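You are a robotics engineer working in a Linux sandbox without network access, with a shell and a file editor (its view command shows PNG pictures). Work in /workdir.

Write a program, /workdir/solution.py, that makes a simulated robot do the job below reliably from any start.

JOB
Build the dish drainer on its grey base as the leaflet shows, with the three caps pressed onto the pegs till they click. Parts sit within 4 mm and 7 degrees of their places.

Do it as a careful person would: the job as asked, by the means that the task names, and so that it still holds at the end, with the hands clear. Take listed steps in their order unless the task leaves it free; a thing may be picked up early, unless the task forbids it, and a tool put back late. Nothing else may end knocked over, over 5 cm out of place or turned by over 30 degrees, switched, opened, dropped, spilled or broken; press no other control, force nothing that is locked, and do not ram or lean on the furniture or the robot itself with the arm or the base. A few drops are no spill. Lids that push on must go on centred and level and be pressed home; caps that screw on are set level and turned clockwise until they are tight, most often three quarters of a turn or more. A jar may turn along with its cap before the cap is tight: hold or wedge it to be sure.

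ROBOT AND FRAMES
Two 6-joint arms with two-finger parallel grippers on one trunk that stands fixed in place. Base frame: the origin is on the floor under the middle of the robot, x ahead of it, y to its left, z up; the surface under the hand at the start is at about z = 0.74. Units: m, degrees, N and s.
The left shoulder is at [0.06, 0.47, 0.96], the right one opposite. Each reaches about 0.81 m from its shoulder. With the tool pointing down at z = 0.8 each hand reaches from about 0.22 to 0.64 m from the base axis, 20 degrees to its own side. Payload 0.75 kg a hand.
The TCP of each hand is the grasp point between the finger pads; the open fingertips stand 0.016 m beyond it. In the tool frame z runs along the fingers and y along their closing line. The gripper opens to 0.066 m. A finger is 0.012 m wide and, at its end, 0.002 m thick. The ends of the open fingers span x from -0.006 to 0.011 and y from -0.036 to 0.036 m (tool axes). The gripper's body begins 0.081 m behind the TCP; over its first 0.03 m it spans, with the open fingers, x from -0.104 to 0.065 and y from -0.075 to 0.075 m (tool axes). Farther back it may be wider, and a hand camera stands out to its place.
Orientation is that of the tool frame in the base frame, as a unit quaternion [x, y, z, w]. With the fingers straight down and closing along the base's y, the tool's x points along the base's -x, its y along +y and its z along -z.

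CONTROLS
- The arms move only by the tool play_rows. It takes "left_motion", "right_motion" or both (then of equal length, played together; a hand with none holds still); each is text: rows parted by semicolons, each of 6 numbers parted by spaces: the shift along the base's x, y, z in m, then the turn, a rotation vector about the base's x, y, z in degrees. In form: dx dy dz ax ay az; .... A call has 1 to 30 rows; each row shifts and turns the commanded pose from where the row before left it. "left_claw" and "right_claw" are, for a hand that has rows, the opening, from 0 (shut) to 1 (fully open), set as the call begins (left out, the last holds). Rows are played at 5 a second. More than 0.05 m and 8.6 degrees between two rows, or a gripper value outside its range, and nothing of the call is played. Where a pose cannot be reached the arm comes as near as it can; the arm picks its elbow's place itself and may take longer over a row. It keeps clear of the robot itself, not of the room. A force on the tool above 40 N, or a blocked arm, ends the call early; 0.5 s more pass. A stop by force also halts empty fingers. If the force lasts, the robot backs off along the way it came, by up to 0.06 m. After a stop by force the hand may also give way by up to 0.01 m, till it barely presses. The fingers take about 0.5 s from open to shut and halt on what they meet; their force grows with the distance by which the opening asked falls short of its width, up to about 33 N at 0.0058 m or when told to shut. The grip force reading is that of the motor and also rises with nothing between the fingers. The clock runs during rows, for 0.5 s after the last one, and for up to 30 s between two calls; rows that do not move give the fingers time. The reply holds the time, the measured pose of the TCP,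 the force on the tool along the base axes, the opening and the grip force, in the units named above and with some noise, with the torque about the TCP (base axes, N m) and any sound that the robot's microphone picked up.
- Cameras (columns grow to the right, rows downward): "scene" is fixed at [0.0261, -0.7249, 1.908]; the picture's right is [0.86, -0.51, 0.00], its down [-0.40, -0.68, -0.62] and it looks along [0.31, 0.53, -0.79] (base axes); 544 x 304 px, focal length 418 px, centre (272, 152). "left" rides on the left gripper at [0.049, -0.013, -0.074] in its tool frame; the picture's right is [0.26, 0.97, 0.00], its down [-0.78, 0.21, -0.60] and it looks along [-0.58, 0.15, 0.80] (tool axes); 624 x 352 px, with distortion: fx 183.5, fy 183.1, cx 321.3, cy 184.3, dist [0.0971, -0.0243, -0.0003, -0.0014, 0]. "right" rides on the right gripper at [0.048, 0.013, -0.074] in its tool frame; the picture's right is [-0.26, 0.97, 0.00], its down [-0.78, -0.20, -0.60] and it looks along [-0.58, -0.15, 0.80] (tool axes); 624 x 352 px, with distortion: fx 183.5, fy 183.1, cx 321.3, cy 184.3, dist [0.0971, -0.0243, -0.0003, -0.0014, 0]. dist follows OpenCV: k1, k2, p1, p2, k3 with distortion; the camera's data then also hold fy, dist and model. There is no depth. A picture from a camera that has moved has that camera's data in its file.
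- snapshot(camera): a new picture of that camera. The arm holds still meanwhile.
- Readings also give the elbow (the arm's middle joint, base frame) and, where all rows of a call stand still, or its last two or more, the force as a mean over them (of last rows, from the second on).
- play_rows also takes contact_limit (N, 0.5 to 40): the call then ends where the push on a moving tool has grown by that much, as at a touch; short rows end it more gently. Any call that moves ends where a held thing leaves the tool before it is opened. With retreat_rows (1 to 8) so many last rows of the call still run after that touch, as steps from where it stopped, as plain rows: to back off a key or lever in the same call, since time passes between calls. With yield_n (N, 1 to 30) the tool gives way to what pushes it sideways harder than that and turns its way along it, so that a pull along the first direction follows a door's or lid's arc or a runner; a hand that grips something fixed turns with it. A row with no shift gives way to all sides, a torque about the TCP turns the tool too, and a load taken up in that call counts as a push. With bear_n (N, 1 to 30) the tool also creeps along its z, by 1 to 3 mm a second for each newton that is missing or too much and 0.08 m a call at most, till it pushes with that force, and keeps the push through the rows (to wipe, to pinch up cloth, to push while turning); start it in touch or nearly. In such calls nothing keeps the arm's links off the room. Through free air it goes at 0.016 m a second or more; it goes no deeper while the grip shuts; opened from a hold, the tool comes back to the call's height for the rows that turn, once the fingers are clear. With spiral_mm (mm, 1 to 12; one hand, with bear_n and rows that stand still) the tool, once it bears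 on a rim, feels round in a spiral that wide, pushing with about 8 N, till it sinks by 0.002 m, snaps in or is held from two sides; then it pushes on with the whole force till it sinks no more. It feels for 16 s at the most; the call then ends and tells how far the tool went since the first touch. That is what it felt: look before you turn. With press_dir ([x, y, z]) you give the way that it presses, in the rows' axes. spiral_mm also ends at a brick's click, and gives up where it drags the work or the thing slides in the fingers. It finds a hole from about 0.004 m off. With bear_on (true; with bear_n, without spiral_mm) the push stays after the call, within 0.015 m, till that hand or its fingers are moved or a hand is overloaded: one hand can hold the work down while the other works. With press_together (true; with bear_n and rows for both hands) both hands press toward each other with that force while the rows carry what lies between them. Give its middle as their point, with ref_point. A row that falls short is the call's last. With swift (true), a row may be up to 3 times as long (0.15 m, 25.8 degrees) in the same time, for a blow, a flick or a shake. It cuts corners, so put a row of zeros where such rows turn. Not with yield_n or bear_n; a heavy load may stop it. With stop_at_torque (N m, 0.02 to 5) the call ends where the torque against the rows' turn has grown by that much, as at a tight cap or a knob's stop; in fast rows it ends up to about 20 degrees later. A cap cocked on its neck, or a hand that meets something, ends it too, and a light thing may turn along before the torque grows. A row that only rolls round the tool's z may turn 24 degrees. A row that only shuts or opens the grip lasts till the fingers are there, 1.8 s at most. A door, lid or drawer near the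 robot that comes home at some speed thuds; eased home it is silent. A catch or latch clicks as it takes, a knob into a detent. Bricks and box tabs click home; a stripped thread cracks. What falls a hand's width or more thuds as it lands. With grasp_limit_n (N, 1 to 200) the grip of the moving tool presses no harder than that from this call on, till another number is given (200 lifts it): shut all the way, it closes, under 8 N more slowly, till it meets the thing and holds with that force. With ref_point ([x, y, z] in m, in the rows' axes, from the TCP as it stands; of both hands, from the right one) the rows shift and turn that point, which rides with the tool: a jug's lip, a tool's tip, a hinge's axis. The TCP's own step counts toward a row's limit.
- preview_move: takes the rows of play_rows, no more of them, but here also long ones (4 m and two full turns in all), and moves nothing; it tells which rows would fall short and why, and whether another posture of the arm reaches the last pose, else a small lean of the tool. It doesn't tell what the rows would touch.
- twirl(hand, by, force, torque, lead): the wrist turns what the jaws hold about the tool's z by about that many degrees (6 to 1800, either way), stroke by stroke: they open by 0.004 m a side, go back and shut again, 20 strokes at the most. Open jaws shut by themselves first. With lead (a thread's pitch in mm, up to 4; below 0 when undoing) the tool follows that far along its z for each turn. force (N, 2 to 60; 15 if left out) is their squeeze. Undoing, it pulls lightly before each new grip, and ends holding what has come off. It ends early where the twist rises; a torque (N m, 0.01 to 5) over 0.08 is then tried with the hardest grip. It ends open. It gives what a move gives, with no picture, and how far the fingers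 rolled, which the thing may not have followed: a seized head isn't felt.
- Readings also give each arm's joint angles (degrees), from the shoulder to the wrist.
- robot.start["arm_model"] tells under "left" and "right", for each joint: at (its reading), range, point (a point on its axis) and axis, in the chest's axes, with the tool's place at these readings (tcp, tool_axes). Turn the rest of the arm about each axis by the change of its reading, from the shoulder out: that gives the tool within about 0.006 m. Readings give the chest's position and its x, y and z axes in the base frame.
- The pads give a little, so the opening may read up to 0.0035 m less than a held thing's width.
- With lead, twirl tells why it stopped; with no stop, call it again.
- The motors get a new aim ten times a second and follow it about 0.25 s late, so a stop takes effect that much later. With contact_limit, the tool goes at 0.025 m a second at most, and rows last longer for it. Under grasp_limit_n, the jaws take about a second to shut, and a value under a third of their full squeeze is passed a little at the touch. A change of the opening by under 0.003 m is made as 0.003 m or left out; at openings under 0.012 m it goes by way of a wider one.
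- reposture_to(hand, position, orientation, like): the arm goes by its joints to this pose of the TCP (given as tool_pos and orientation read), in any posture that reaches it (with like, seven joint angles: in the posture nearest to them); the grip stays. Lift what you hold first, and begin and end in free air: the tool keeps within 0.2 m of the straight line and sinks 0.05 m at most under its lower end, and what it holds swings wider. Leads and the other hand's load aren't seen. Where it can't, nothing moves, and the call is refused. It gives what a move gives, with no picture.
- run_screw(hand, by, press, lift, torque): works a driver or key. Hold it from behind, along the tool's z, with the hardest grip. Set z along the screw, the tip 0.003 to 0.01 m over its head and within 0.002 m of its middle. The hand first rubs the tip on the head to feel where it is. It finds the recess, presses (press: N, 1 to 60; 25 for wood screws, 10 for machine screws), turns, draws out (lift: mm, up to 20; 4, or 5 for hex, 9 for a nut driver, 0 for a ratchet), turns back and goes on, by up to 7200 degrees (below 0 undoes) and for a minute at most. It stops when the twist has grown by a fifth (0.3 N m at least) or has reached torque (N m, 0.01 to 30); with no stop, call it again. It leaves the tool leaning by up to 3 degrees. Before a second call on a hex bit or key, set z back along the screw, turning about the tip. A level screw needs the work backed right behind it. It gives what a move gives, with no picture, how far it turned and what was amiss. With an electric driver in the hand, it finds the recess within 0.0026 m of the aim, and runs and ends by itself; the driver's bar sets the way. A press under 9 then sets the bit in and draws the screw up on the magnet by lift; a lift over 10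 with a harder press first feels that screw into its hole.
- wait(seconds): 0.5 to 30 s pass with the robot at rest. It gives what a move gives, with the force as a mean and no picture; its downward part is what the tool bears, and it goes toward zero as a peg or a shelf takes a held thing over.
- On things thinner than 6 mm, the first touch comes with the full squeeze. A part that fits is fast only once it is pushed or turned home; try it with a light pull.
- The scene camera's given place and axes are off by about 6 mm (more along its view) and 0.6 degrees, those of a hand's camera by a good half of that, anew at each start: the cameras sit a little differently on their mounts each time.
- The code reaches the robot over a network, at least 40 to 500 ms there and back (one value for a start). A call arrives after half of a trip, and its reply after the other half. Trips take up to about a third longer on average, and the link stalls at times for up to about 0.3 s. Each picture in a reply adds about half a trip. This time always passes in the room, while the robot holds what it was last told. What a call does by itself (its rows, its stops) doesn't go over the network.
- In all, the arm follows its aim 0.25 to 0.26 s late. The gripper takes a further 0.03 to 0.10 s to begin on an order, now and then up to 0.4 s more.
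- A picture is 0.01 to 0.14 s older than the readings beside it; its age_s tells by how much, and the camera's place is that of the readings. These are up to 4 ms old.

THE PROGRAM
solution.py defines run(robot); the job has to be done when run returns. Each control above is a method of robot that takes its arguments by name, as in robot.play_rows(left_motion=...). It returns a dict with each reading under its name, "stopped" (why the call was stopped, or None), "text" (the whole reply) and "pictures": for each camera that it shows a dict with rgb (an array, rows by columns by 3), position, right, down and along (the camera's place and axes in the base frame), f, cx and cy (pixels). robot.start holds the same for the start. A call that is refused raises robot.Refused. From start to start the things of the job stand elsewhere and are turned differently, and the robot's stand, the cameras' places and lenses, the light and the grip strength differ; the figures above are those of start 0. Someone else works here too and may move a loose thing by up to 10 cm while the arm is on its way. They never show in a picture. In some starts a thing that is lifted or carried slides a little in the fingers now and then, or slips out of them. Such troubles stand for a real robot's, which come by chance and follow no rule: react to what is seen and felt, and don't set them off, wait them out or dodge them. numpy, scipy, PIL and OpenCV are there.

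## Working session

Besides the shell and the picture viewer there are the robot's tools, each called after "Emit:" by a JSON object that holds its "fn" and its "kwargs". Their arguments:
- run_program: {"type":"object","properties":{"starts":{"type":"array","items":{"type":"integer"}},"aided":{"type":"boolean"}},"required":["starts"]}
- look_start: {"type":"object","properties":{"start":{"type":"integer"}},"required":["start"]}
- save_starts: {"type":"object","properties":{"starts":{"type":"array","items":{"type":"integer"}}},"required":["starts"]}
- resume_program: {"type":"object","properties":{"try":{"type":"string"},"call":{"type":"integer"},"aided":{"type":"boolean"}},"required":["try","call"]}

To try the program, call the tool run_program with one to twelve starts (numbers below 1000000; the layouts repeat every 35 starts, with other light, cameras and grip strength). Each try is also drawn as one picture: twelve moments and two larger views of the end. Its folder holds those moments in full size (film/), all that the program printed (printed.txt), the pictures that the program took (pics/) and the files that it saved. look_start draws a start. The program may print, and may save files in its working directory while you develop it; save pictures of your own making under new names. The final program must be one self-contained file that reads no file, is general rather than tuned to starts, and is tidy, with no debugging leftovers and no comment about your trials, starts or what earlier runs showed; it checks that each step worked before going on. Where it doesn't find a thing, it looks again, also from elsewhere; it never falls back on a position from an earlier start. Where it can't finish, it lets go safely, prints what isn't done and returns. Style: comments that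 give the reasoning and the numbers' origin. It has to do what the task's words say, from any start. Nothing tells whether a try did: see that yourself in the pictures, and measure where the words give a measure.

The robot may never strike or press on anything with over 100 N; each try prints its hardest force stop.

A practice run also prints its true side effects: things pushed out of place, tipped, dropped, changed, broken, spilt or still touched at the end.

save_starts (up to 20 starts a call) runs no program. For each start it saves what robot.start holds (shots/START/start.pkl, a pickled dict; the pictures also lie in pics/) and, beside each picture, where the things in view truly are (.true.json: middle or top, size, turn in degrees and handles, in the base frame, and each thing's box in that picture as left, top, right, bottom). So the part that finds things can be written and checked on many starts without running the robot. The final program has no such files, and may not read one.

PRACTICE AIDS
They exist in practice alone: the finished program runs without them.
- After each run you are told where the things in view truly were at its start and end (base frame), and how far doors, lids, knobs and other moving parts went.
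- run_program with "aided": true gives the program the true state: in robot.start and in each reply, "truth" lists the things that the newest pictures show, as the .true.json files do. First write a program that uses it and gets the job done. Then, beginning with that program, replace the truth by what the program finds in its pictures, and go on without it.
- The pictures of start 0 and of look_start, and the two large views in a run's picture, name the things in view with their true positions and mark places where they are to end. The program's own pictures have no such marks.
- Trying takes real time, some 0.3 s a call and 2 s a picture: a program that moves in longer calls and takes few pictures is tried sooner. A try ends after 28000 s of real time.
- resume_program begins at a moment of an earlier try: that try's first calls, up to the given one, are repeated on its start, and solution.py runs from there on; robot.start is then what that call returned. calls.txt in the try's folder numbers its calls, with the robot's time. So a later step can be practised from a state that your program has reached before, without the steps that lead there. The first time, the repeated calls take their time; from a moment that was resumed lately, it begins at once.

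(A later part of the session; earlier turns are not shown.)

Emit:
{"fn": "run_program", "kwargs": {"starts": [172,173,174,175,176,177,178,179,180,181], "aided": false}}

```text
start 172: the program ran to its end; ended at 1012 s after 781 calls; force stops 0; side effects: none; picture: runs/049_start172/film.png
truly, at the start (base frame, m): drainer base middle [0.372, 0.12, 0.75], turned -4.0 degrees; notched bearer middle [0.304, 0.472, 0.753], turned -91.0 degrees; notched bearer middle [0.501, 0.551, 0.753], turned -65.0 degrees; hoop rail middle [0.389, 0.287, 0.754], turned 1.0 degrees; hoop rail middle [0.389, 0.343, 0.754], turned 1.0 degrees; peg rail middle [0.385, 0.402, 0.761], turned 1.0 degrees; plate hoop middle [0.375, -0.076, 0.794], turned -68.0 degrees; plate hoop middle [0.391, -0.117, 0.794], turned -68.0 degrees; plate hoop middle [0.407, -0.158, 0.794], turned -68.0 degrees; plate hoop middle [0.424, -0.199, 0.794], turned -68.0 degrees; plate hoop middle [0.44, -0.24, 0.794], turned -68.0 degrees; glass peg middle [0.296, -0.131, 0.8], turned -68.0 degrees; glass peg middle [0.321, -0.192, 0.8], turned -68.0 degrees; glass peg middle [0.345, -0.254, 0.8], turned -68.0 degrees; cutlery cup middle [0.562, -0.376, 0.785], turned -96.0 degrees; peg cap middle [0.22, -0.099, 0.749], turned -88.0 degrees
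truly, at the end (base frame, m): drainer base middle [0.369, 0.103, 0.75], turned -2.0 degrees; notched bearer middle [0.489, 0.098, 0.759], turned -3.0 degrees; notched bearer middle [0.249, 0.109, 0.759], turned 178.0 degrees; hoop rail middle [0.372, 0.179, 0.771], turned -3.0 degrees; hoop rail middle [0.369, 0.103, 0.771], turned -3.0 degrees; peg rail middle [0.366, 0.027, 0.778], turned 177.0 degrees; plate hoop middle [0.467, 0.136, 0.817], turned -3.0 degrees; plate hoop middle [0.42, 0.139, 0.817], turned -3.0 degrees; plate hoop middle [0.373, 0.141, 0.817], turned -3.0 degrees; plate hoop middle [0.324, 0.144, 0.817], turned -3.0 degrees; plate hoop middle [0.272, 0.145, 0.817], turned -3.0 degrees; glass peg middle [0.461, 0.023, 0.823], turned -18.0 degrees; glass peg middle [0.341, 0.029, 0.823], turned -121.0 degrees; glass peg middle [0.402, 0.026, 0.823], turned -122.0 degrees; cutlery cup middle [0.258, 0.033, 0.829], turned -82.0 degrees; peg cap middle [0.341, 0.029, 0.875], turned 102.0 degrees
Trouble: the cup is not where it was
The drainer is built.
781 no truth calls 781 t 1011.4 cpu 161

start 173: the program ran to its end; ended at 1413 s after 967 calls; force stops 0; side effects: none; picture: runs/049_start173/film.png
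truly, at the start (base frame, m): drainer base middle [0.597, 0.039, 0.75], turned -92.0 degrees; notched bearer middle [0.616, 0.404, 0.753], turned -84.0 degrees; notched bearer middle [0.473, 0.527, 0.753], turned -49.0 degrees; hoop rail middle [0.582, 0.241, 0.754], turned 1.0 degrees; hoop rail middle [0.656, 0.291, 0.754], turned -1.0 degrees; peg rail middle [0.603, 0.335, 0.761], turned -1.0 degrees; plate hoop middle [0.605, -0.182, 0.794], turned -85.0 degrees; plate hoop middle [0.608, -0.226, 0.794], turned -85.0 degrees; plate hoop middle [0.612, -0.27, 0.794], turned -85.0 degrees; plate hoop middle [0.616, -0.314, 0.794], turned -85.0 degrees; plate hoop middle [0.62, -0.358, 0.794], turned -85.0 degrees; glass peg middle [0.514, -0.212, 0.8], turned -85.0 degrees; glass peg middle [0.519, -0.278, 0.8], turned -85.0 degrees; glass peg middle [0.525, -0.343, 0.8], turned -85.0 degrees; cutlery cup middle [0.741, -0.362, 0.785], turned 19.0 degrees; peg cap middle [0.45, -0.241, 0.749], turned 134.0 degrees
truly, at the end (base frame, m): drainer base middle [0.442, 0.039, 0.749], turned -92.0 degrees; notched bearer middle [0.446, 0.159, 0.758], turned -92.0 degrees; notched bearer middle [0.438, -0.081, 0.758], turned 88.0 degrees; hoop rail middle [0.442, 0.039, 0.77], turned -92.0 degrees; hoop rail middle [0.366, 0.042, 0.769], turned -92.0 degrees; peg rail middle [0.518, 0.037, 0.778], turned -92.0 degrees; plate hoop middle [0.4, -0.053, 0.816], turned -92.0 degrees; plate hoop middle [0.402, -0.006, 0.816], turned -92.0 degrees; plate hoop middle [0.403, 0.04, 0.816], turned -92.0 degrees; plate hoop middle [0.405, 0.09, 0.816], turned -92.0 degrees; plate hoop middle [0.407, 0.137, 0.816], turned -92.0 degrees; glass peg middle [0.52, 0.133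, 0.823], turned -15.0 degrees; glass peg middle [0.518, 0.072, 0.823], turned 15.0 degrees; glass peg middle [0.517, 0.013, 0.823], turned 59.0 degrees; cutlery cup middle [0.513, -0.071, 0.829], turned 75.0 degrees; peg cap middle [0.519, 0.133, 0.875], turned 40.0 degrees
Trouble: stopped in row 1 (left hand): the held thing left the tool; the commanded pose is now the measured one
Trouble: the cap does not get over its place
The drainer is built.
967 no truth calls 967 t 1412.2 cpu 249

start 174: the program ran to its end; ended at 938 s after 794 calls; force stops 0; side effects: none; picture: runs/049_start174/film.png
truly, at the start (base frame, m): drainer base middle [0.436, 0.053, 0.75], turned 84.0 degrees; notched bearer middle [0.37, 0.405, 0.753], turned -90.0 degrees; notched bearer middle [0.358, 0.515, 0.753], turned -124.0 degrees; hoop rail middle [0.218, 0.097, 0.754], turned 88.0 degrees; hoop rail middle [0.399, 0.278, 0.754], turned 8.0 degrees; peg rail middle [0.411, 0.36, 0.761], turned -180.0 degrees; plate hoop middle [0.517, -0.235, 0.794], turned -96.0 degrees; plate hoop middle [0.513, -0.279, 0.794], turned -96.0 degrees; plate hoop middle [0.508, -0.323, 0.794], turned -96.0 degrees; plate hoop middle [0.503, -0.367, 0.794], turned -96.0 degrees; plate hoop middle [0.499, -0.41, 0.794], turned -96.0 degrees; glass peg middle [0.422, -0.248, 0.8], turned -96.0 degrees; glass peg middle [0.416, -0.313, 0.8], turned -96.0 degrees; glass peg middle [0.409, -0.379, 0.8], turned -96.0 degrees; cutlery cup middle [0.26, -0.187, 0.785], turned 103.0 degrees; peg cap middle [0.346, -0.166, 0.749], turned 175.0 degrees
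truly, at the end (base frame, m): drainer base middle [0.377, -0.023, 0.75], turned 83.0 degrees; notched bearer middle [0.39, 0.097, 0.759], turned -97.0 degrees; notched bearer middle [0.363, -0.142, 0.759], turned 83.0 degrees; hoop rail middle [0.377, -0.023, 0.771], turned -96.0 degrees; hoop rail middle [0.301, -0.014, 0.771], turned -96.0 degrees; peg rail middle [0.452, -0.032, 0.778], turned -97.0 degrees; plate hoop middle [0.344, 0.03, 0.817], turned -96.0 degrees; plate hoop middle [0.339, -0.018, 0.817], turned -96.0 degrees; plate hoop middle [0.329, -0.115, 0.817], turned -96.0 degrees; plate hoop middle [0.334, -0.064, 0.817], turned -96.0 degrees; plate hoop middle [0.35, 0.077, 0.817], turned -97.0 degrees; glass peg middle [0.463, 0.064, 0.823], turned 9.0 degrees; glass peg middle [0.456, 0.004, 0.823], turned 9.0 degrees; glass peg middle [0.45, -0.055, 0.823], turned -142.0 degrees; cutlery cup middle [0.44, -0.139, 0.829], turned 52.0 degrees; peg cap middle [0.463, 0.064, 0.875], turned 124.0 degrees
The drainer is built.
794 no truth calls 794 t 937.7 cpu 187

start 175: the program ran to its end; ended at 1166 s after 905 calls; force stops 0; side effects: none; picture: runs/049_start175/film.png
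truly, at the start (base frame, m): drainer base middle [0.516, 0.093, 0.75], turned -89.0 degrees; notched bearer middle [0.489, 0.57, 0.753], turned -70.0 degrees; notched bearer middle [0.39, 0.482, 0.753], turned -82.0 degrees; hoop rail middle [0.45, 0.293, 0.754], turned -1.0 degrees; hoop rail middle [0.498, 0.336, 0.754], turned 0.0 degrees; peg rail middle [0.475, 0.4, 0.761], turned 0.0 degrees; plate hoop middle [0.523, -0.131, 0.794], turned -85.0 degrees; plate hoop middle [0.527, -0.175, 0.794], turned -85.0 degrees; plate hoop middle [0.532, -0.219, 0.794], turned -85.0 degrees; plate hoop middle [0.536, -0.262, 0.794], turned -85.0 degrees; plate hoop middle [0.54, -0.306, 0.794], turned -85.0 degrees; glass peg middle [0.433, -0.161, 0.8], turned -85.0 degrees; glass peg middle [0.439, -0.227, 0.8], turned -85.0 degrees; glass peg middle [0.445, -0.293, 0.8], turned -85.0 degrees; cutlery cup middle [0.356, -0.331, 0.785], turned -171.0 degrees; peg cap middle [0.333, 0.034, 0.749], turned -47.0 degrees
truly, at the end (base frame, m): drainer base middle [0.397, 0.071, 0.75], turned -88.0 degrees; notched bearer middle [0.392, 0.191, 0.759], turned -88.0 degrees; notched bearer middle [0.402, -0.049, 0.759], turned 92.0 degrees; hoop rail middle [0.321, 0.068, 0.771], turned -88.0 degrees; hoop rail middle [0.397, 0.071, 0.771], turned -88.0 degrees; peg rail middle [0.473, 0.075, 0.778], turned -88.0 degrees; plate hoop middle [0.363, -0.028, 0.817], turned -88.0 degrees; plate hoop middle [0.361, 0.022, 0.817], turned -88.0 degrees; plate hoop middle [0.36, 0.071, 0.817], turned -88.0 degrees; plate hoop middle [0.358, 0.117, 0.817], turned -88.0 degrees; plate hoop middle [0.355, 0.166, 0.817], turned -88.0 degrees; glass peg middle [0.469, 0.17,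 0.823], turned -132.0 degrees; glass peg middle [0.472, 0.111, 0.823], turned 26.0 degrees; glass peg middle [0.474, 0.05, 0.823], turned -147.0 degrees; cutlery cup middle [0.478, -0.034, 0.829], turned 131.0 degrees; peg cap middle [0.472, 0.111, 0.875], turned -89.0 degrees
Trouble: the cap is not where it was
Trouble: the tray is not where it was
Trouble: the bearer is not home
The drainer is built.
905 no truth calls 905 t 1165.4 cpu 248

start 176: the program ran to its end; ended at 1342 s after 964 calls; force stops 0; side effects: none; picture: runs/049_start176/film.png
truly, at the start (base frame, m): drainer base middle [0.542, 0.083, 0.75], turned 180.0 degrees; notched bearer middle [0.555, 0.384, 0.753], turned -79.0 degrees; notched bearer middle [0.596, 0.524, 0.753], turned 44.0 degrees; hoop rail middle [0.503, 0.23, 0.754], turned 2.0 degrees; hoop rail middle [0.564, 0.281, 0.754], turned 2.0 degrees; peg rail middle [0.558, 0.328, 0.761], turned 0.0 degrees; plate hoop middle [0.565, -0.206, 0.794], turned -85.0 degrees; plate hoop middle [0.569, -0.25, 0.794], turned -85.0 degrees; plate hoop middle [0.573, -0.294, 0.794], turned -85.0 degrees; plate hoop middle [0.576, -0.338, 0.794], turned -85.0 degrees; plate hoop middle [0.58, -0.382, 0.794], turned -85.0 degrees; glass peg middle [0.475, -0.236, 0.8], turned -85.0 degrees; glass peg middle [0.48, -0.301, 0.8], turned -85.0 degrees; glass peg middle [0.485, -0.367, 0.8], turned -85.0 degrees; cutlery cup middle [0.418, -0.115, 0.785], turned 141.0 degrees; peg cap middle [0.355, -0.165, 0.749], turned 4.0 degrees
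truly, at the end (base frame, m): drainer base middle [0.439, 0.014, 0.75], turned -180.0 degrees; notched bearer middle [0.319, 0.014, 0.759], turned -180.0 degrees; notched bearer middle [0.559, 0.016, 0.759], turned 0.0 degrees; hoop rail middle [0.439, 0.091, 0.771], turned 0.0 degrees; hoop rail middle [0.439, 0.015, 0.771], turned 0.0 degrees; peg rail middle [0.439, -0.061, 0.778], turned -179.0 degrees; plate hoop middle [0.521, 0.337, 0.745], turned -180.0 degrees; plate hoop middle [0.569, -0.25, 0.794], turned -85.0 degrees; plate hoop middle [0.573, -0.294, 0.794], turned -85.0 degrees; plate hoop middle [0.576, -0.338, 0.794], turned -85.0 degrees; plate hoop middle [0.58, -0.382, 0.794], turned -85.0 degrees; glass peg middle [0.475, -0.236, 0.8], turned -85.0 degrees; glass peg middle [0.48, -0.301, 0.8], turned -85.0 degrees; glass peg middle [0.485, -0.367, 0.8], turned -85.0 degrees; cutlery cup middle [0.543, -0.523, 0.785], turned 66.0 degrees; peg cap middle [0.355, -0.165, 0.749], turned 4.0 degrees
Trouble: the tray is not where it was
Trouble: the hoop rail is not where it was
Trouble: the tray is not where it was
Trouble: the tray is not where it was
Trouble: the hoop does not go in
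Trouble: the hoop does not go in
Trouble: the hoop is not where it was
Trouble: operands could not be broadcast together with shapes (2,63) (2,12) 
Trouble: operands could not be broadcast together with shapes (2,63) (2,12) 
Trouble: operands could not be broadcast together with shapes (2,63) (2,12) 
Trouble: operands could not be broadcast together with shapes (2,63) (2,12) 
Trouble: operands could not be broadcast together with shapes (2,63) (2,12) 
Trouble: operands could not be broadcast together with shapes (2,63) (2,12) 
Trouble: operands could not be broadcast together with shapes (2,63) (2,12) 
Trouble: operands could not be broadcast together with shapes (2,63) (2,12) 
Trouble: operands could not be broadcast together with shapes (2,63) (2,12) 
Trouble: operands could not be broadcast together with shapes (2,63) (2,12) 
Trouble: operands could not be broadcast together with shapes (2,63) (2,12) 
Trouble: operands could not be broadcast together with shapes (2,63) (2,12) 
Trouble: operands could not be broadcast together with shapes (2,63) (2,12) 
Trouble: operands could not be broadcast together with shapes (2,63) (2,12) 
Trouble: operands could not be broadcast together with shapes (2,63) (2,12) 
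Trouble: operands could not be broadcast together with shapes (2,63) (2,12) 
Trouble: operands could not be broadcast together with shapes (2,63) (2,12) 
Trouble: operands could not be broadcast together with shapes (2,63) (2,12) 
Trouble: operands could not be broadcast together with shapes (2,63) (2,12) 
Trouble: operands could not be broadcast together with shapes (2,63) (2,12) 
Trouble: operands could not be broadcast together with shapes (2,63) (2,12) 
Trouble: operands could not be broadcast together with shapes (2,63) (2,12) 
Trouble: operands could not be broadcast together with shapes (2,63) (2,12) 
Giving up: too many troubles. Not in place: hoop, hoop, hoop, hoop, hoop, peg, peg, peg, cap, cap, cap, cup.
964 no truth calls 964 t 1341.7 cpu 345

start 177: the program ran to its end; ended at 1171 s after 777 calls; force stops 0; side effects: none; picture: runs/049_start177/film.png
truly, at the start (base frame, m): drainer base middle [0.395, -0.008, 0.75], turned -93.0 degrees; notched bearer middle [0.408, 0.345, 0.753], turned -91.0 degrees; notched bearer middle [0.465, 0.483, 0.753], turned 148.0 degrees; hoop rail middle [0.474, 0.197, 0.754], turned -1.0 degrees; hoop rail middle [0.451, 0.258, 0.754], turned -1.0 degrees; peg rail middle [0.425, 0.3, 0.761], turned 0.0 degrees; plate hoop middle [0.497, -0.244, 0.794], turned -89.0 degrees; plate hoop middle [0.498, -0.288, 0.794], turned -89.0 degrees; plate hoop middle [0.498, -0.332, 0.794], turned -89.0 degrees; plate hoop middle [0.499, -0.376, 0.794], turned -89.0 degrees; plate hoop middle [0.5, -0.42, 0.794], turned -89.0 degrees; glass peg middle [0.404, -0.268, 0.8], turned -89.0 degrees; glass peg middle [0.405, -0.334, 0.8], turned -89.0 degrees; glass peg middle [0.406, -0.4, 0.8], turned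 -89.0 degrees; cutlery cup middle [0.399, -0.529, 0.785], turned 163.0 degrees; peg cap middle [0.562, -0.089, 0.749], turned -108.0 degrees
truly, at the end (base frame, m): drainer base middle [0.372, -0.033, 0.75], turned -93.0 degrees; notched bearer middle [0.378, 0.087, 0.759], turned -93.0 degrees; notched bearer middle [0.366, -0.153, 0.759], turned -93.0 degrees; hoop rail middle [0.373, -0.033, 0.771], turned -93.0 degrees; hoop rail middle [0.297, -0.029, 0.771], turned -93.0 degrees; peg rail middle [0.448, -0.036, 0.778], turned -93.0 degrees; plate hoop middle [0.338, 0.015, 0.817], turned -93.0 degrees; plate hoop middle [0.335, -0.029, 0.817], turned -93.0 degrees; plate hoop middle [0.333, -0.079, 0.817], turned -93.0 degrees; plate hoop middle [0.33, -0.129, 0.817], turned -93.0 degrees; plate hoop middle [0.34, 0.065, 0.817], turned -93.0 degrees; glass peg middle [0.453, 0.059, 0.823], turned 8.0 degrees; glass peg middle [0.405, -0.041, 0.754], turned 157.0 degrees; glass peg middle [0.447, -0.06, 0.823], turned 13.0 degrees; cutlery cup middle [0.399, -0.529, 0.785], turned 163.0 degrees; peg cap middle [0.274, -0.352, 0.749], turned 16.0 degrees
Trouble: the cap is not where it was
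Trouble: operands could not be broadcast together with shapes (2,11) (2,18) 
Trouble: operands could not be broadcast together with shapes (2,11) (2,18) 
Trouble: operands could not be broadcast together with shapes (2,11) (2,18) 
Trouble: operands could not be broadcast together with shapes (2,11) (2,18) 
Trouble: operands could not be broadcast together with shapes (2,11) (2,18) 
Trouble: operands could not be broadcast together with shapes (2,11) (2,18) 
Trouble: operands could not be broadcast together with shapes (2,11) (2,18) 
Trouble: operands could not be broadcast together with shapes (2,11) (2,18) 
Trouble: operands could not be broadcast together with shapes (2,11) (2,18) 
Trouble: operands could not be broadcast together with shapes (2,11) (2,18) 
Trouble: operands could not be broadcast together with shapes (2,11) (2,18) 
Trouble: operands could not be broadcast together with shapes (2,11) (2,18) 
Trouble: operands could not be broadcast together with shapes (2,11) (2,18) 
Trouble: operands could not be broadcast together with shapes (2,11) (2,18) 
Trouble: operands could not be broadcast together with shapes (2,11) (2,18) 
Trouble: operands could not be broadcast together with shapes (2,11) (2,18) 
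Trouble: operands could not be broadcast together with shapes (2,11) (2,18) 
Trouble: operands could not be broadcast together with shapes (2,11) (2,18) 
Trouble: operands could not be broadcast together with shapes (2,11) (2,18) 
Trouble: operands could not be broadcast together with shapes (2,11) (2,18) 
Trouble: operands could not be broadcast together with shapes (2,11) (2,18) 
Trouble: operands could not be broadcast together with shapes (2,11) (2,18) 
Trouble: operands could not be broadcast together with shapes (2,11) (2,18) 
Trouble: operands could not be broadcast together with shapes (2,11) (2,18) 
Trouble: operands could not be broadcast together with shapes (2,11) (2,18) 
Trouble: operands could not be broadcast together with shapes (2,11) (2,18) 
Trouble: operands could not be broadcast together with shapes (2,11) (2,18) 
Trouble: operands could not be broadcast together with shapes (2,11) (2,18) 
Trouble: operands could not be broadcast together with shapes (2,11) (2,18) 
Giving up: too many troubles. Not in place: cap, cap, cup.
777 no truth calls 777 t 1170.4 cpu 230

start 178: the program ran to its end; ended at 1006 s after 718 calls; force stops 0; side effects: none; picture: runs/049_start178/film.png
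truly, at the start (base frame, m): drainer base middle [0.364, -0.019, 0.75], turned -93.0 degrees; notched bearer middle [0.438, 0.351, 0.753], turned -95.0 degrees; notched bearer middle [0.532, 0.445, 0.753], turned 59.0 degrees; hoop rail middle [0.43, 0.192, 0.754], turned -5.0 degrees; hoop rail middle [0.425, 0.245, 0.754], turned 0.0 degrees; peg rail middle [0.393, 0.299, 0.761], turned 1.0 degrees; plate hoop middle [0.552, -0.245, 0.794], turned -90.0 degrees; plate hoop middle [0.552, -0.289, 0.794], turned -90.0 degrees; plate hoop middle [0.552, -0.333, 0.794], turned -90.0 degrees; plate hoop middle [0.552, -0.377, 0.794], turned -90.0 degrees; plate hoop middle [0.552, -0.421, 0.794], turned -90.0 degrees; glass peg middle [0.459, -0.268, 0.8], turned -90.0 degrees; glass peg middle [0.459, -0.334, 0.8], turned -90.0 degrees; glass peg middle [0.459, -0.4, 0.8], turned -90.0 degrees; cutlery cup middle [0.486, -0.543, 0.785], turned 71.0 degrees; peg cap middle [0.383, -0.276, 0.749], turned 4.0 degrees
truly, at the end (base frame, m): drainer base middle [0.372, -0.011, 0.75], turned -90.0 degrees; notched bearer middle [0.378, -0.131, 0.764], turned 90.0 degrees; notched bearer middle [0.372, 0.109, 0.759], turned 90.0 degrees; hoop rail middle [0.374, -0.011, 0.774], turned -89.0 degrees; hoop rail middle [0.299, -0.012, 0.772], turned -89.0 degrees; peg rail middle [0.347, -0.418, 0.751], turned -121.0 degrees; plate hoop middle [0.335, 0.037, 0.818], turned -89.0 degrees; plate hoop middle [0.335, -0.011, 0.819], turned -89.0 degrees; plate hoop middle [0.337, -0.107, 0.82], turned -89.0 degrees; plate hoop middle [0.336, -0.058, 0.819], turned -89.0 degrees; plate hoop middle [0.334, 0.085, 0.818], turned -89.0 degrees; glass peg middle [0.388,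 -0.644, 0.747], turned -40.0 degrees; glass peg middle [0.459, -0.333, 0.8], turned -90.0 degrees; glass peg middle [0.459, -0.4, 0.8], turned -90.0 degrees; cutlery cup middle [0.486, -0.543, 0.785], turned 71.0 degrees; peg cap middle [0.383, -0.275, 0.749], turned 3.0 degrees
Trouble: no room to set the peg as it is held
Trouble: the peg rail is not where it was
Trouble: the peg is not where it was
Trouble: the peg is not where it was
Trouble: the peg is not where it was
Trouble: the peg is not where it was
Trouble: the peg is not where it was
Trouble: the peg is not where it was
Trouble: the peg is not where it was
Trouble: the peg is not where it was
Trouble: the peg is not where it was
Trouble: the peg is not where it was
Trouble: the peg is not where it was
Trouble: the peg is not where it was
Trouble: the peg is not where it was
Trouble: the peg is not where it was
Trouble: the peg is not where it was
Trouble: the peg is not where it was
Trouble: the peg is not where it was
Trouble: the peg is not where it was
Trouble: the peg is not where it was
Trouble: the peg is not where it was
Trouble: the peg is not where it was
Trouble: the peg is not where it was
Trouble: the peg is not where it was
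Trouble: the peg is not where it was
Trouble: the peg is not where it was
Trouble: the peg is not where it was
Trouble: the peg is not where it was
Trouble: the peg is not where it was
Giving up: too many troubles. Not in place: peg rail, peg, peg, peg, cap, cap, cap, cup.
718 no truth calls 718 t 1006.3 cpu 245

start 179: the program ran to its end; ended at 1009 s after 812 calls; force stops 0; side effects: none; picture: runs/049_start179/film.png
truly, at the start (base frame, m): drainer base middle [0.459, 0.038, 0.75], turned -92.0 degrees; notched bearer middle [0.37, 0.42, 0.753], turned -103.0 degrees; notched bearer middle [0.41, 0.515, 0.753], turned -87.0 degrees; hoop rail middle [0.407, 0.253, 0.754], turned 0.0 degrees; hoop rail middle [0.433, 0.302, 0.754], turned 2.0 degrees; peg rail middle [0.426, 0.356, 0.761], turned 1.0 degrees; plate hoop middle [0.528, -0.23, 0.794], turned -86.0 degrees; plate hoop middle [0.531, -0.274, 0.794], turned -86.0 degrees; plate hoop middle [0.535, -0.318, 0.794], turned -86.0 degrees; plate hoop middle [0.538, -0.361, 0.794], turned -86.0 degrees; plate hoop middle [0.541, -0.405, 0.794], turned -86.0 degrees; glass peg middle [0.437, -0.259, 0.8], turned -86.0 degrees; glass peg middle [0.442, -0.325, 0.8], turned -86.0 degrees; glass peg middle [0.447, -0.39, 0.8], turned -86.0 degrees; cutlery cup middle [0.325, -0.261, 0.785], turned -74.0 degrees; peg cap middle [0.286, -0.378, 0.749], turned 116.0 degrees
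truly, at the end (base frame, m): drainer base middle [0.374, -0.015, 0.75], turned -93.0 degrees; notched bearer middle [0.369, -0.134, 0.759], turned 87.0 degrees; notched bearer middle [0.38, 0.106, 0.759], turned -93.0 degrees; hoop rail middle [0.375, -0.014, 0.771], turned -93.0 degrees; hoop rail middle [0.299, -0.01, 0.771], turned -93.0 degrees; peg rail middle [0.451, -0.017, 0.778], turned -93.0 degrees; plate hoop middle [0.339, 0.036, 0.817], turned -93.0 degrees; plate hoop middle [0.337, -0.011, 0.817], turned -93.0 degrees; plate hoop middle [0.332, -0.108, 0.817], turned -93.0 degrees; plate hoop middle [0.335, -0.06, 0.817], turned -93.0 degrees; plate hoop middle [0.341, 0.084, 0.817], turned -93.0 degrees; glass peg middle [0.455, 0.078, 0.823], turned 12.0 degrees; glass peg middle [0.452, 0.019, 0.823], turned 12.0 degrees; glass peg middle [0.45, -0.041, 0.823], turned 12.0 degrees; cutlery cup middle [0.446, -0.125, 0.829], turned 13.0 degrees; peg cap middle [0.45, -0.041, 0.875], turned 22.0 degrees
The drainer is built.
812 no truth calls 812 t 1008.9 cpu 223

start 180: the program ran to its end; ended at 1051 s after 848 calls; force stops 0; side effects: none; picture: runs/049_start180/film.png
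truly, at the start (base frame, m): drainer base middle [0.516, -0.06, 0.75], turned -93.0 degrees; notched bearer middle [0.52, 0.305, 0.753], turned -90.0 degrees; notched bearer middle [0.527, 0.424, 0.753], turned -156.0 degrees; hoop rail middle [0.488, 0.147, 0.754], turned -2.0 degrees; hoop rail middle [0.498, 0.199, 0.754], turned 3.0 degrees; peg rail middle [0.499, 0.257, 0.761], turned 3.0 degrees; plate hoop middle [0.573, -0.277, 0.794], turned -87.0 degrees; plate hoop middle [0.575, -0.321, 0.794], turned -87.0 degrees; plate hoop middle [0.577, -0.365, 0.794], turned -87.0 degrees; plate hoop middle [0.579, -0.409, 0.794], turned -87.0 degrees; plate hoop middle [0.581, -0.453, 0.794], turned -87.0 degrees; glass peg middle [0.481, -0.303, 0.8], turned -87.0 degrees; glass peg middle [0.484, -0.369, 0.8], turned -87.0 degrees; glass peg middle [0.487, -0.435, 0.8], turned -87.0 degrees; cutlery cup middle [0.452, -0.608, 0.785], turned -28.0 degrees; peg cap middle [0.679, -0.177, 0.749], turned 140.0 degrees
truly, at the end (base frame, m): drainer base middle [0.449, -0.099, 0.75], turned -90.0 degrees; notched bearer middle [0.45, 0.021, 0.759], turned -90.0 degrees; notched bearer middle [0.45, -0.219, 0.759], turned -90.0 degrees; hoop rail middle [0.374, -0.099, 0.771], turned -90.0 degrees; hoop rail middle [0.45, -0.099, 0.771], turned -90.0 degrees; peg rail middle [0.526, -0.099, 0.778], turned -90.0 degrees; plate hoop middle [0.412, -0.003, 0.817], turned -90.0 degrees; plate hoop middle [0.412, -0.051, 0.817], turned -90.0 degrees; plate hoop middle [0.412, -0.148, 0.817], turned -90.0 degrees; plate hoop middle [0.412, -0.099, 0.817], turned -90.0 degrees; plate hoop middle [0.412, -0.193, 0.817], turned -90.0 degrees; glass peg middle [0.526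, -0.003, 0.823], turned 0.0 degrees; glass peg middle [0.526, -0.063, 0.823], turned 1.0 degrees; glass peg middle [0.526, -0.123, 0.823], turned 0.0 degrees; cutlery cup middle [0.526, -0.207, 0.829], turned 91.0 degrees; peg cap middle [0.526, -0.123, 0.875], turned 94.0 degrees
Trouble: stopped in row 7 (left hand): the held thing left the tool; the commanded pose is now the measured one
The drainer is built.
848 no truth calls 848 t 1051.1 cpu 202

start 181: the program ran to its end; ended at 1107 s after 874 calls; force stops 0; side effects: none; picture: runs/049_start181/film.png
truly, at the start (base frame, m): drainer base middle [0.524, 0.045, 0.75], turned -88.0 degrees; notched bearer middle [0.502, 0.455, 0.753], turned -98.0 degrees; notched bearer middle [0.547, 0.507, 0.753], turned -91.0 degrees; hoop rail middle [0.51, 0.267, 0.754], turned -9.0 degrees; hoop rail middle [0.547, 0.38, 0.754], turned -177.0 degrees; peg rail middle [0.567, 0.583, 0.761], turned 166.0 degrees; plate hoop middle [0.598, -0.19, 0.794], turned -71.0 degrees; plate hoop middle [0.612, -0.231, 0.794], turned -71.0 degrees; plate hoop middle [0.626, -0.273, 0.794], turned -71.0 degrees; plate hoop middle [0.64, -0.315, 0.794], turned -71.0 degrees; plate hoop middle [0.654, -0.357, 0.794], turned -71.0 degrees; glass peg middle [0.516, -0.24, 0.8], turned -71.0 degrees; glass peg middle [0.537, -0.303, 0.8], turned -71.0 degrees; glass peg middle [0.558, -0.365, 0.8], turned -71.0 degrees; cutlery cup middle [0.421, -0.437, 0.785], turned 118.0 degrees; peg cap middle [0.361, -0.036, 0.749], turned -22.0 degrees
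truly, at the end (base frame, m): drainer base middle [0.443, -0.008, 0.75], turned -89.0 degrees; notched bearer middle [0.441, 0.112, 0.759], turned -89.0 degrees; notched bearer middle [0.446, -0.128, 0.759], turned -89.0 degrees; hoop rail middle [0.444, -0.008, 0.771], turned -89.0 degrees; hoop rail middle [0.368, -0.009, 0.771], turned 91.0 degrees; peg rail middle [0.52, -0.006, 0.778], turned -89.0 degrees; plate hoop middle [0.406, -0.009, 0.817], turned -89.0 degrees; plate hoop middle [0.404, 0.039, 0.817], turned -89.0 degrees; plate hoop middle [0.406, -0.056, 0.817], turned -89.0 degrees; plate hoop middle [0.408, -0.104, 0.817], turned -89.0 degrees; plate hoop middle [0.404, 0.088, 0.817], turned -89.0 degrees; glass peg middle [0.518, 0.09, 0.823], turned 44.0 degrees; glass peg middle [0.519, 0.029, 0.823], turned 49.0 degrees; glass peg middle [0.52, -0.03, 0.823], turned 31.0 degrees; cutlery cup middle [0.522, -0.115, 0.829], turned -151.0 degrees; peg cap middle [0.519, 0.029, 0.875], turned 40.0 degrees
The drainer is built.
874 no truth calls 874 t 1106.3 cpu 163
```

```bash
cd /workdir; ls; ls src; wc -l src/*; ls runs | tail -15
```

```text
dev
explib.py
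pics
plot.py
runs
shots
solution.py
src
src_bak_0300
src_bak_1656
src_bak_1935
src_bak_2300
start0
tmp
tools.py
a_geom.py
b_shapes.py
c_picture.py
d_fit.py
e_kin.py
f_world.py
g_arm.py
h_find.py
i_plan.py
j_scene.py
k_moves.py
m_job.py
z_run.py
    84 src/a_geom.py
   245 src/b_shapes.py
   100 src/c_picture.py
   188 src/d_fit.py
    61 src/e_kin.py
   355 src/f_world.py
   165 src/g_arm.py
   245 src/h_find.py
   249 src/i_plan.py
   289 src/j_scene.py
   293 src/k_moves.py
   684 src/m_job.py
     4 src/z_run.py
  2962 total
047_start168
047_start169
047_start170
047_start171
048_start152
049_start172
049_start173
049_start174
049_start175
049_start176
049_start177
049_start178
049_start179
049_start180
049_start181
```

```bash
cd /workdir; for s in 176 177 178; do echo == $s; grep -n -A18 "Traceback" runs/049_start$s/log.txt | head -40; done
```

```text
== 176
854:960 TROUBLE operands could not be broadcast together with shapes (2,63) (2,12)  Traceback (most recent call last):
855-  File "solution.py", line 2914, in persist
856-    return self.work()
857-           ~~~~~~~~~^^
858-  File "solution.py", line 2904, in work
859-    self.build()
860-    ~~~~~~~~~~^^
861-  File "solution.py", line 2852, in build
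862-    _, body, legs = next_route(self.scene, to_do[0])
863-                    ~~~~~~~~~~^^^^^^^^^^^^^^^^^^^^^^
864-  File "solution.py", line 2111, in next_route
865-    order = sorted(seats, key=hardness, reverse=True)
866-  File "solution.py", line 2109, in hardness
867-    return min(min(rough_cost(start, end) for start in starts), 50) + end.cost.min()
868-               ~~~^^^^^^^^^^^^^^^^^^^^^^^^^^^^^^^^^^^^^^^^^^^^
869-  File "solution.py", line 2109, in <genexpr>
870-    return min(min(rough_cost(start, end) for start in starts), 50) + end.cost.min()
871-                   ~~~~~~~~~~^^^^^^^^^^^^
872-  File "solution.py", line 2058, in rough_cost
--
881:960 TROUBLE operands could not be broadcast together with shapes (2,63) (2,12)  Traceback (most recent call last):
882-  File "solution.py", line 2914, in persist
883-    return self.work()
884-           ~~~~~~~~~^^
885-  File "solution.py", line 2904, in work
886-    self.build()
887-    ~~~~~~~~~~^^
888-  File "solution.py", line 2852, in build
889-    _, body, legs = next_route(self.scene, to_do[0])
890-                    ~~~~~~~~~~^^^^^^^^^^^^^^^^^^^^^^
891-  File "solution.py", line 2111, in next_route
892-    order = sorted(seats, key=hardness, reverse=True)
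893-  File "solution.py", line 2109, in hardness
894-    return min(min(rough_cost(start, end) for start in starts), 50) + end.cost.min()
895-               ~~~^^^^^^^^^^^^^^^^^^^^^^^^^^^^^^^^^^^^^^^^^^^^
896-  File "solution.py", line 2109, in <genexpr>
897-    return min(min(rough_cost(start, end) for start in starts), 50) + end.cost.min()
898-                   ~~~~~~~~~~^^^^^^^^^^^^
899-  File "solution.py", line 2058, in rough_cost
--
== 177
526:773 TROUBLE operands could not be broadcast together with shapes (2,11) (2,18)  Traceback (most recent call last):
527-  File "solution.py", line 2914, in persist
528-    return self.work()
529-           ~~~~~~~~~^^
530-  File "solution.py", line 2904, in work
531-    self.build()
532-    ~~~~~~~~~~^^
533-  File "solution.py", line 2852, in build
534-    _, body, legs = next_route(self.scene, to_do[0])
535-                    ~~~~~~~~~~^^^^^^^^^^^^^^^^^^^^^^
536-  File "solution.py", line 2111, in next_route
537-    order = sorted(seats, key=hardness, reverse=True)
538-  File "solution.py", line 2109, in hardness
539-    return min(min(rough_cost(start, end) for start in starts), 50) + end.cost.min()
540-               ~~~^^^^^^^^^^^^^^^^^^^^^^^^^^^^^^^^^^^^^^^^^^^^
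541-  File "solution.py", line 2109, in <genexpr>
542-    return min(min(rough_cost(start, end) for start in starts), 50) + end.cost.min()
543-                   ~~~~~~~~~~^^^^^^^^^^^^
544-  File "solution.py", line 2058, in rough_cost
--
553:773 TROUBLE operands could not be broadcast together with shapes (2,11) (2,18)  Traceback (most recent call last):
554-  File "solution.py", line 2914, in persist
555-    return self.work()
556-           ~~~~~~~~~^^
557-  File "solution.py", line 2904, in work
558-    self.build()
559-    ~~~~~~~~~~^^
560-  File "solution.py", line 2852, in build
561-    _, body, legs = next_route(self.scene, to_do[0])
562-                    ~~~~~~~~~~^^^^^^^^^^^^^^^^^^^^^^
563-  File "solution.py", line 2111, in next_route
564-    order = sorted(seats, key=hardness, reverse=True)
565-  File "solution.py", line 2109, in hardness
566-    return min(min(rough_cost(start, end) for start in starts), 50) + end.cost.min()
567-               ~~~^^^^^^^^^^^^^^^^^^^^^^^^^^^^^^^^^^^^^^^^^^^^
568-  File "solution.py", line 2109, in <genexpr>
569-    return min(min(rough_cost(start, end) for start in starts), 50) + end.cost.min()
570-                   ~~~~~~~~~~^^^^^^^^^^^^
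571-  File "solution.py", line 2058, in rough_cost
--
== 178
```

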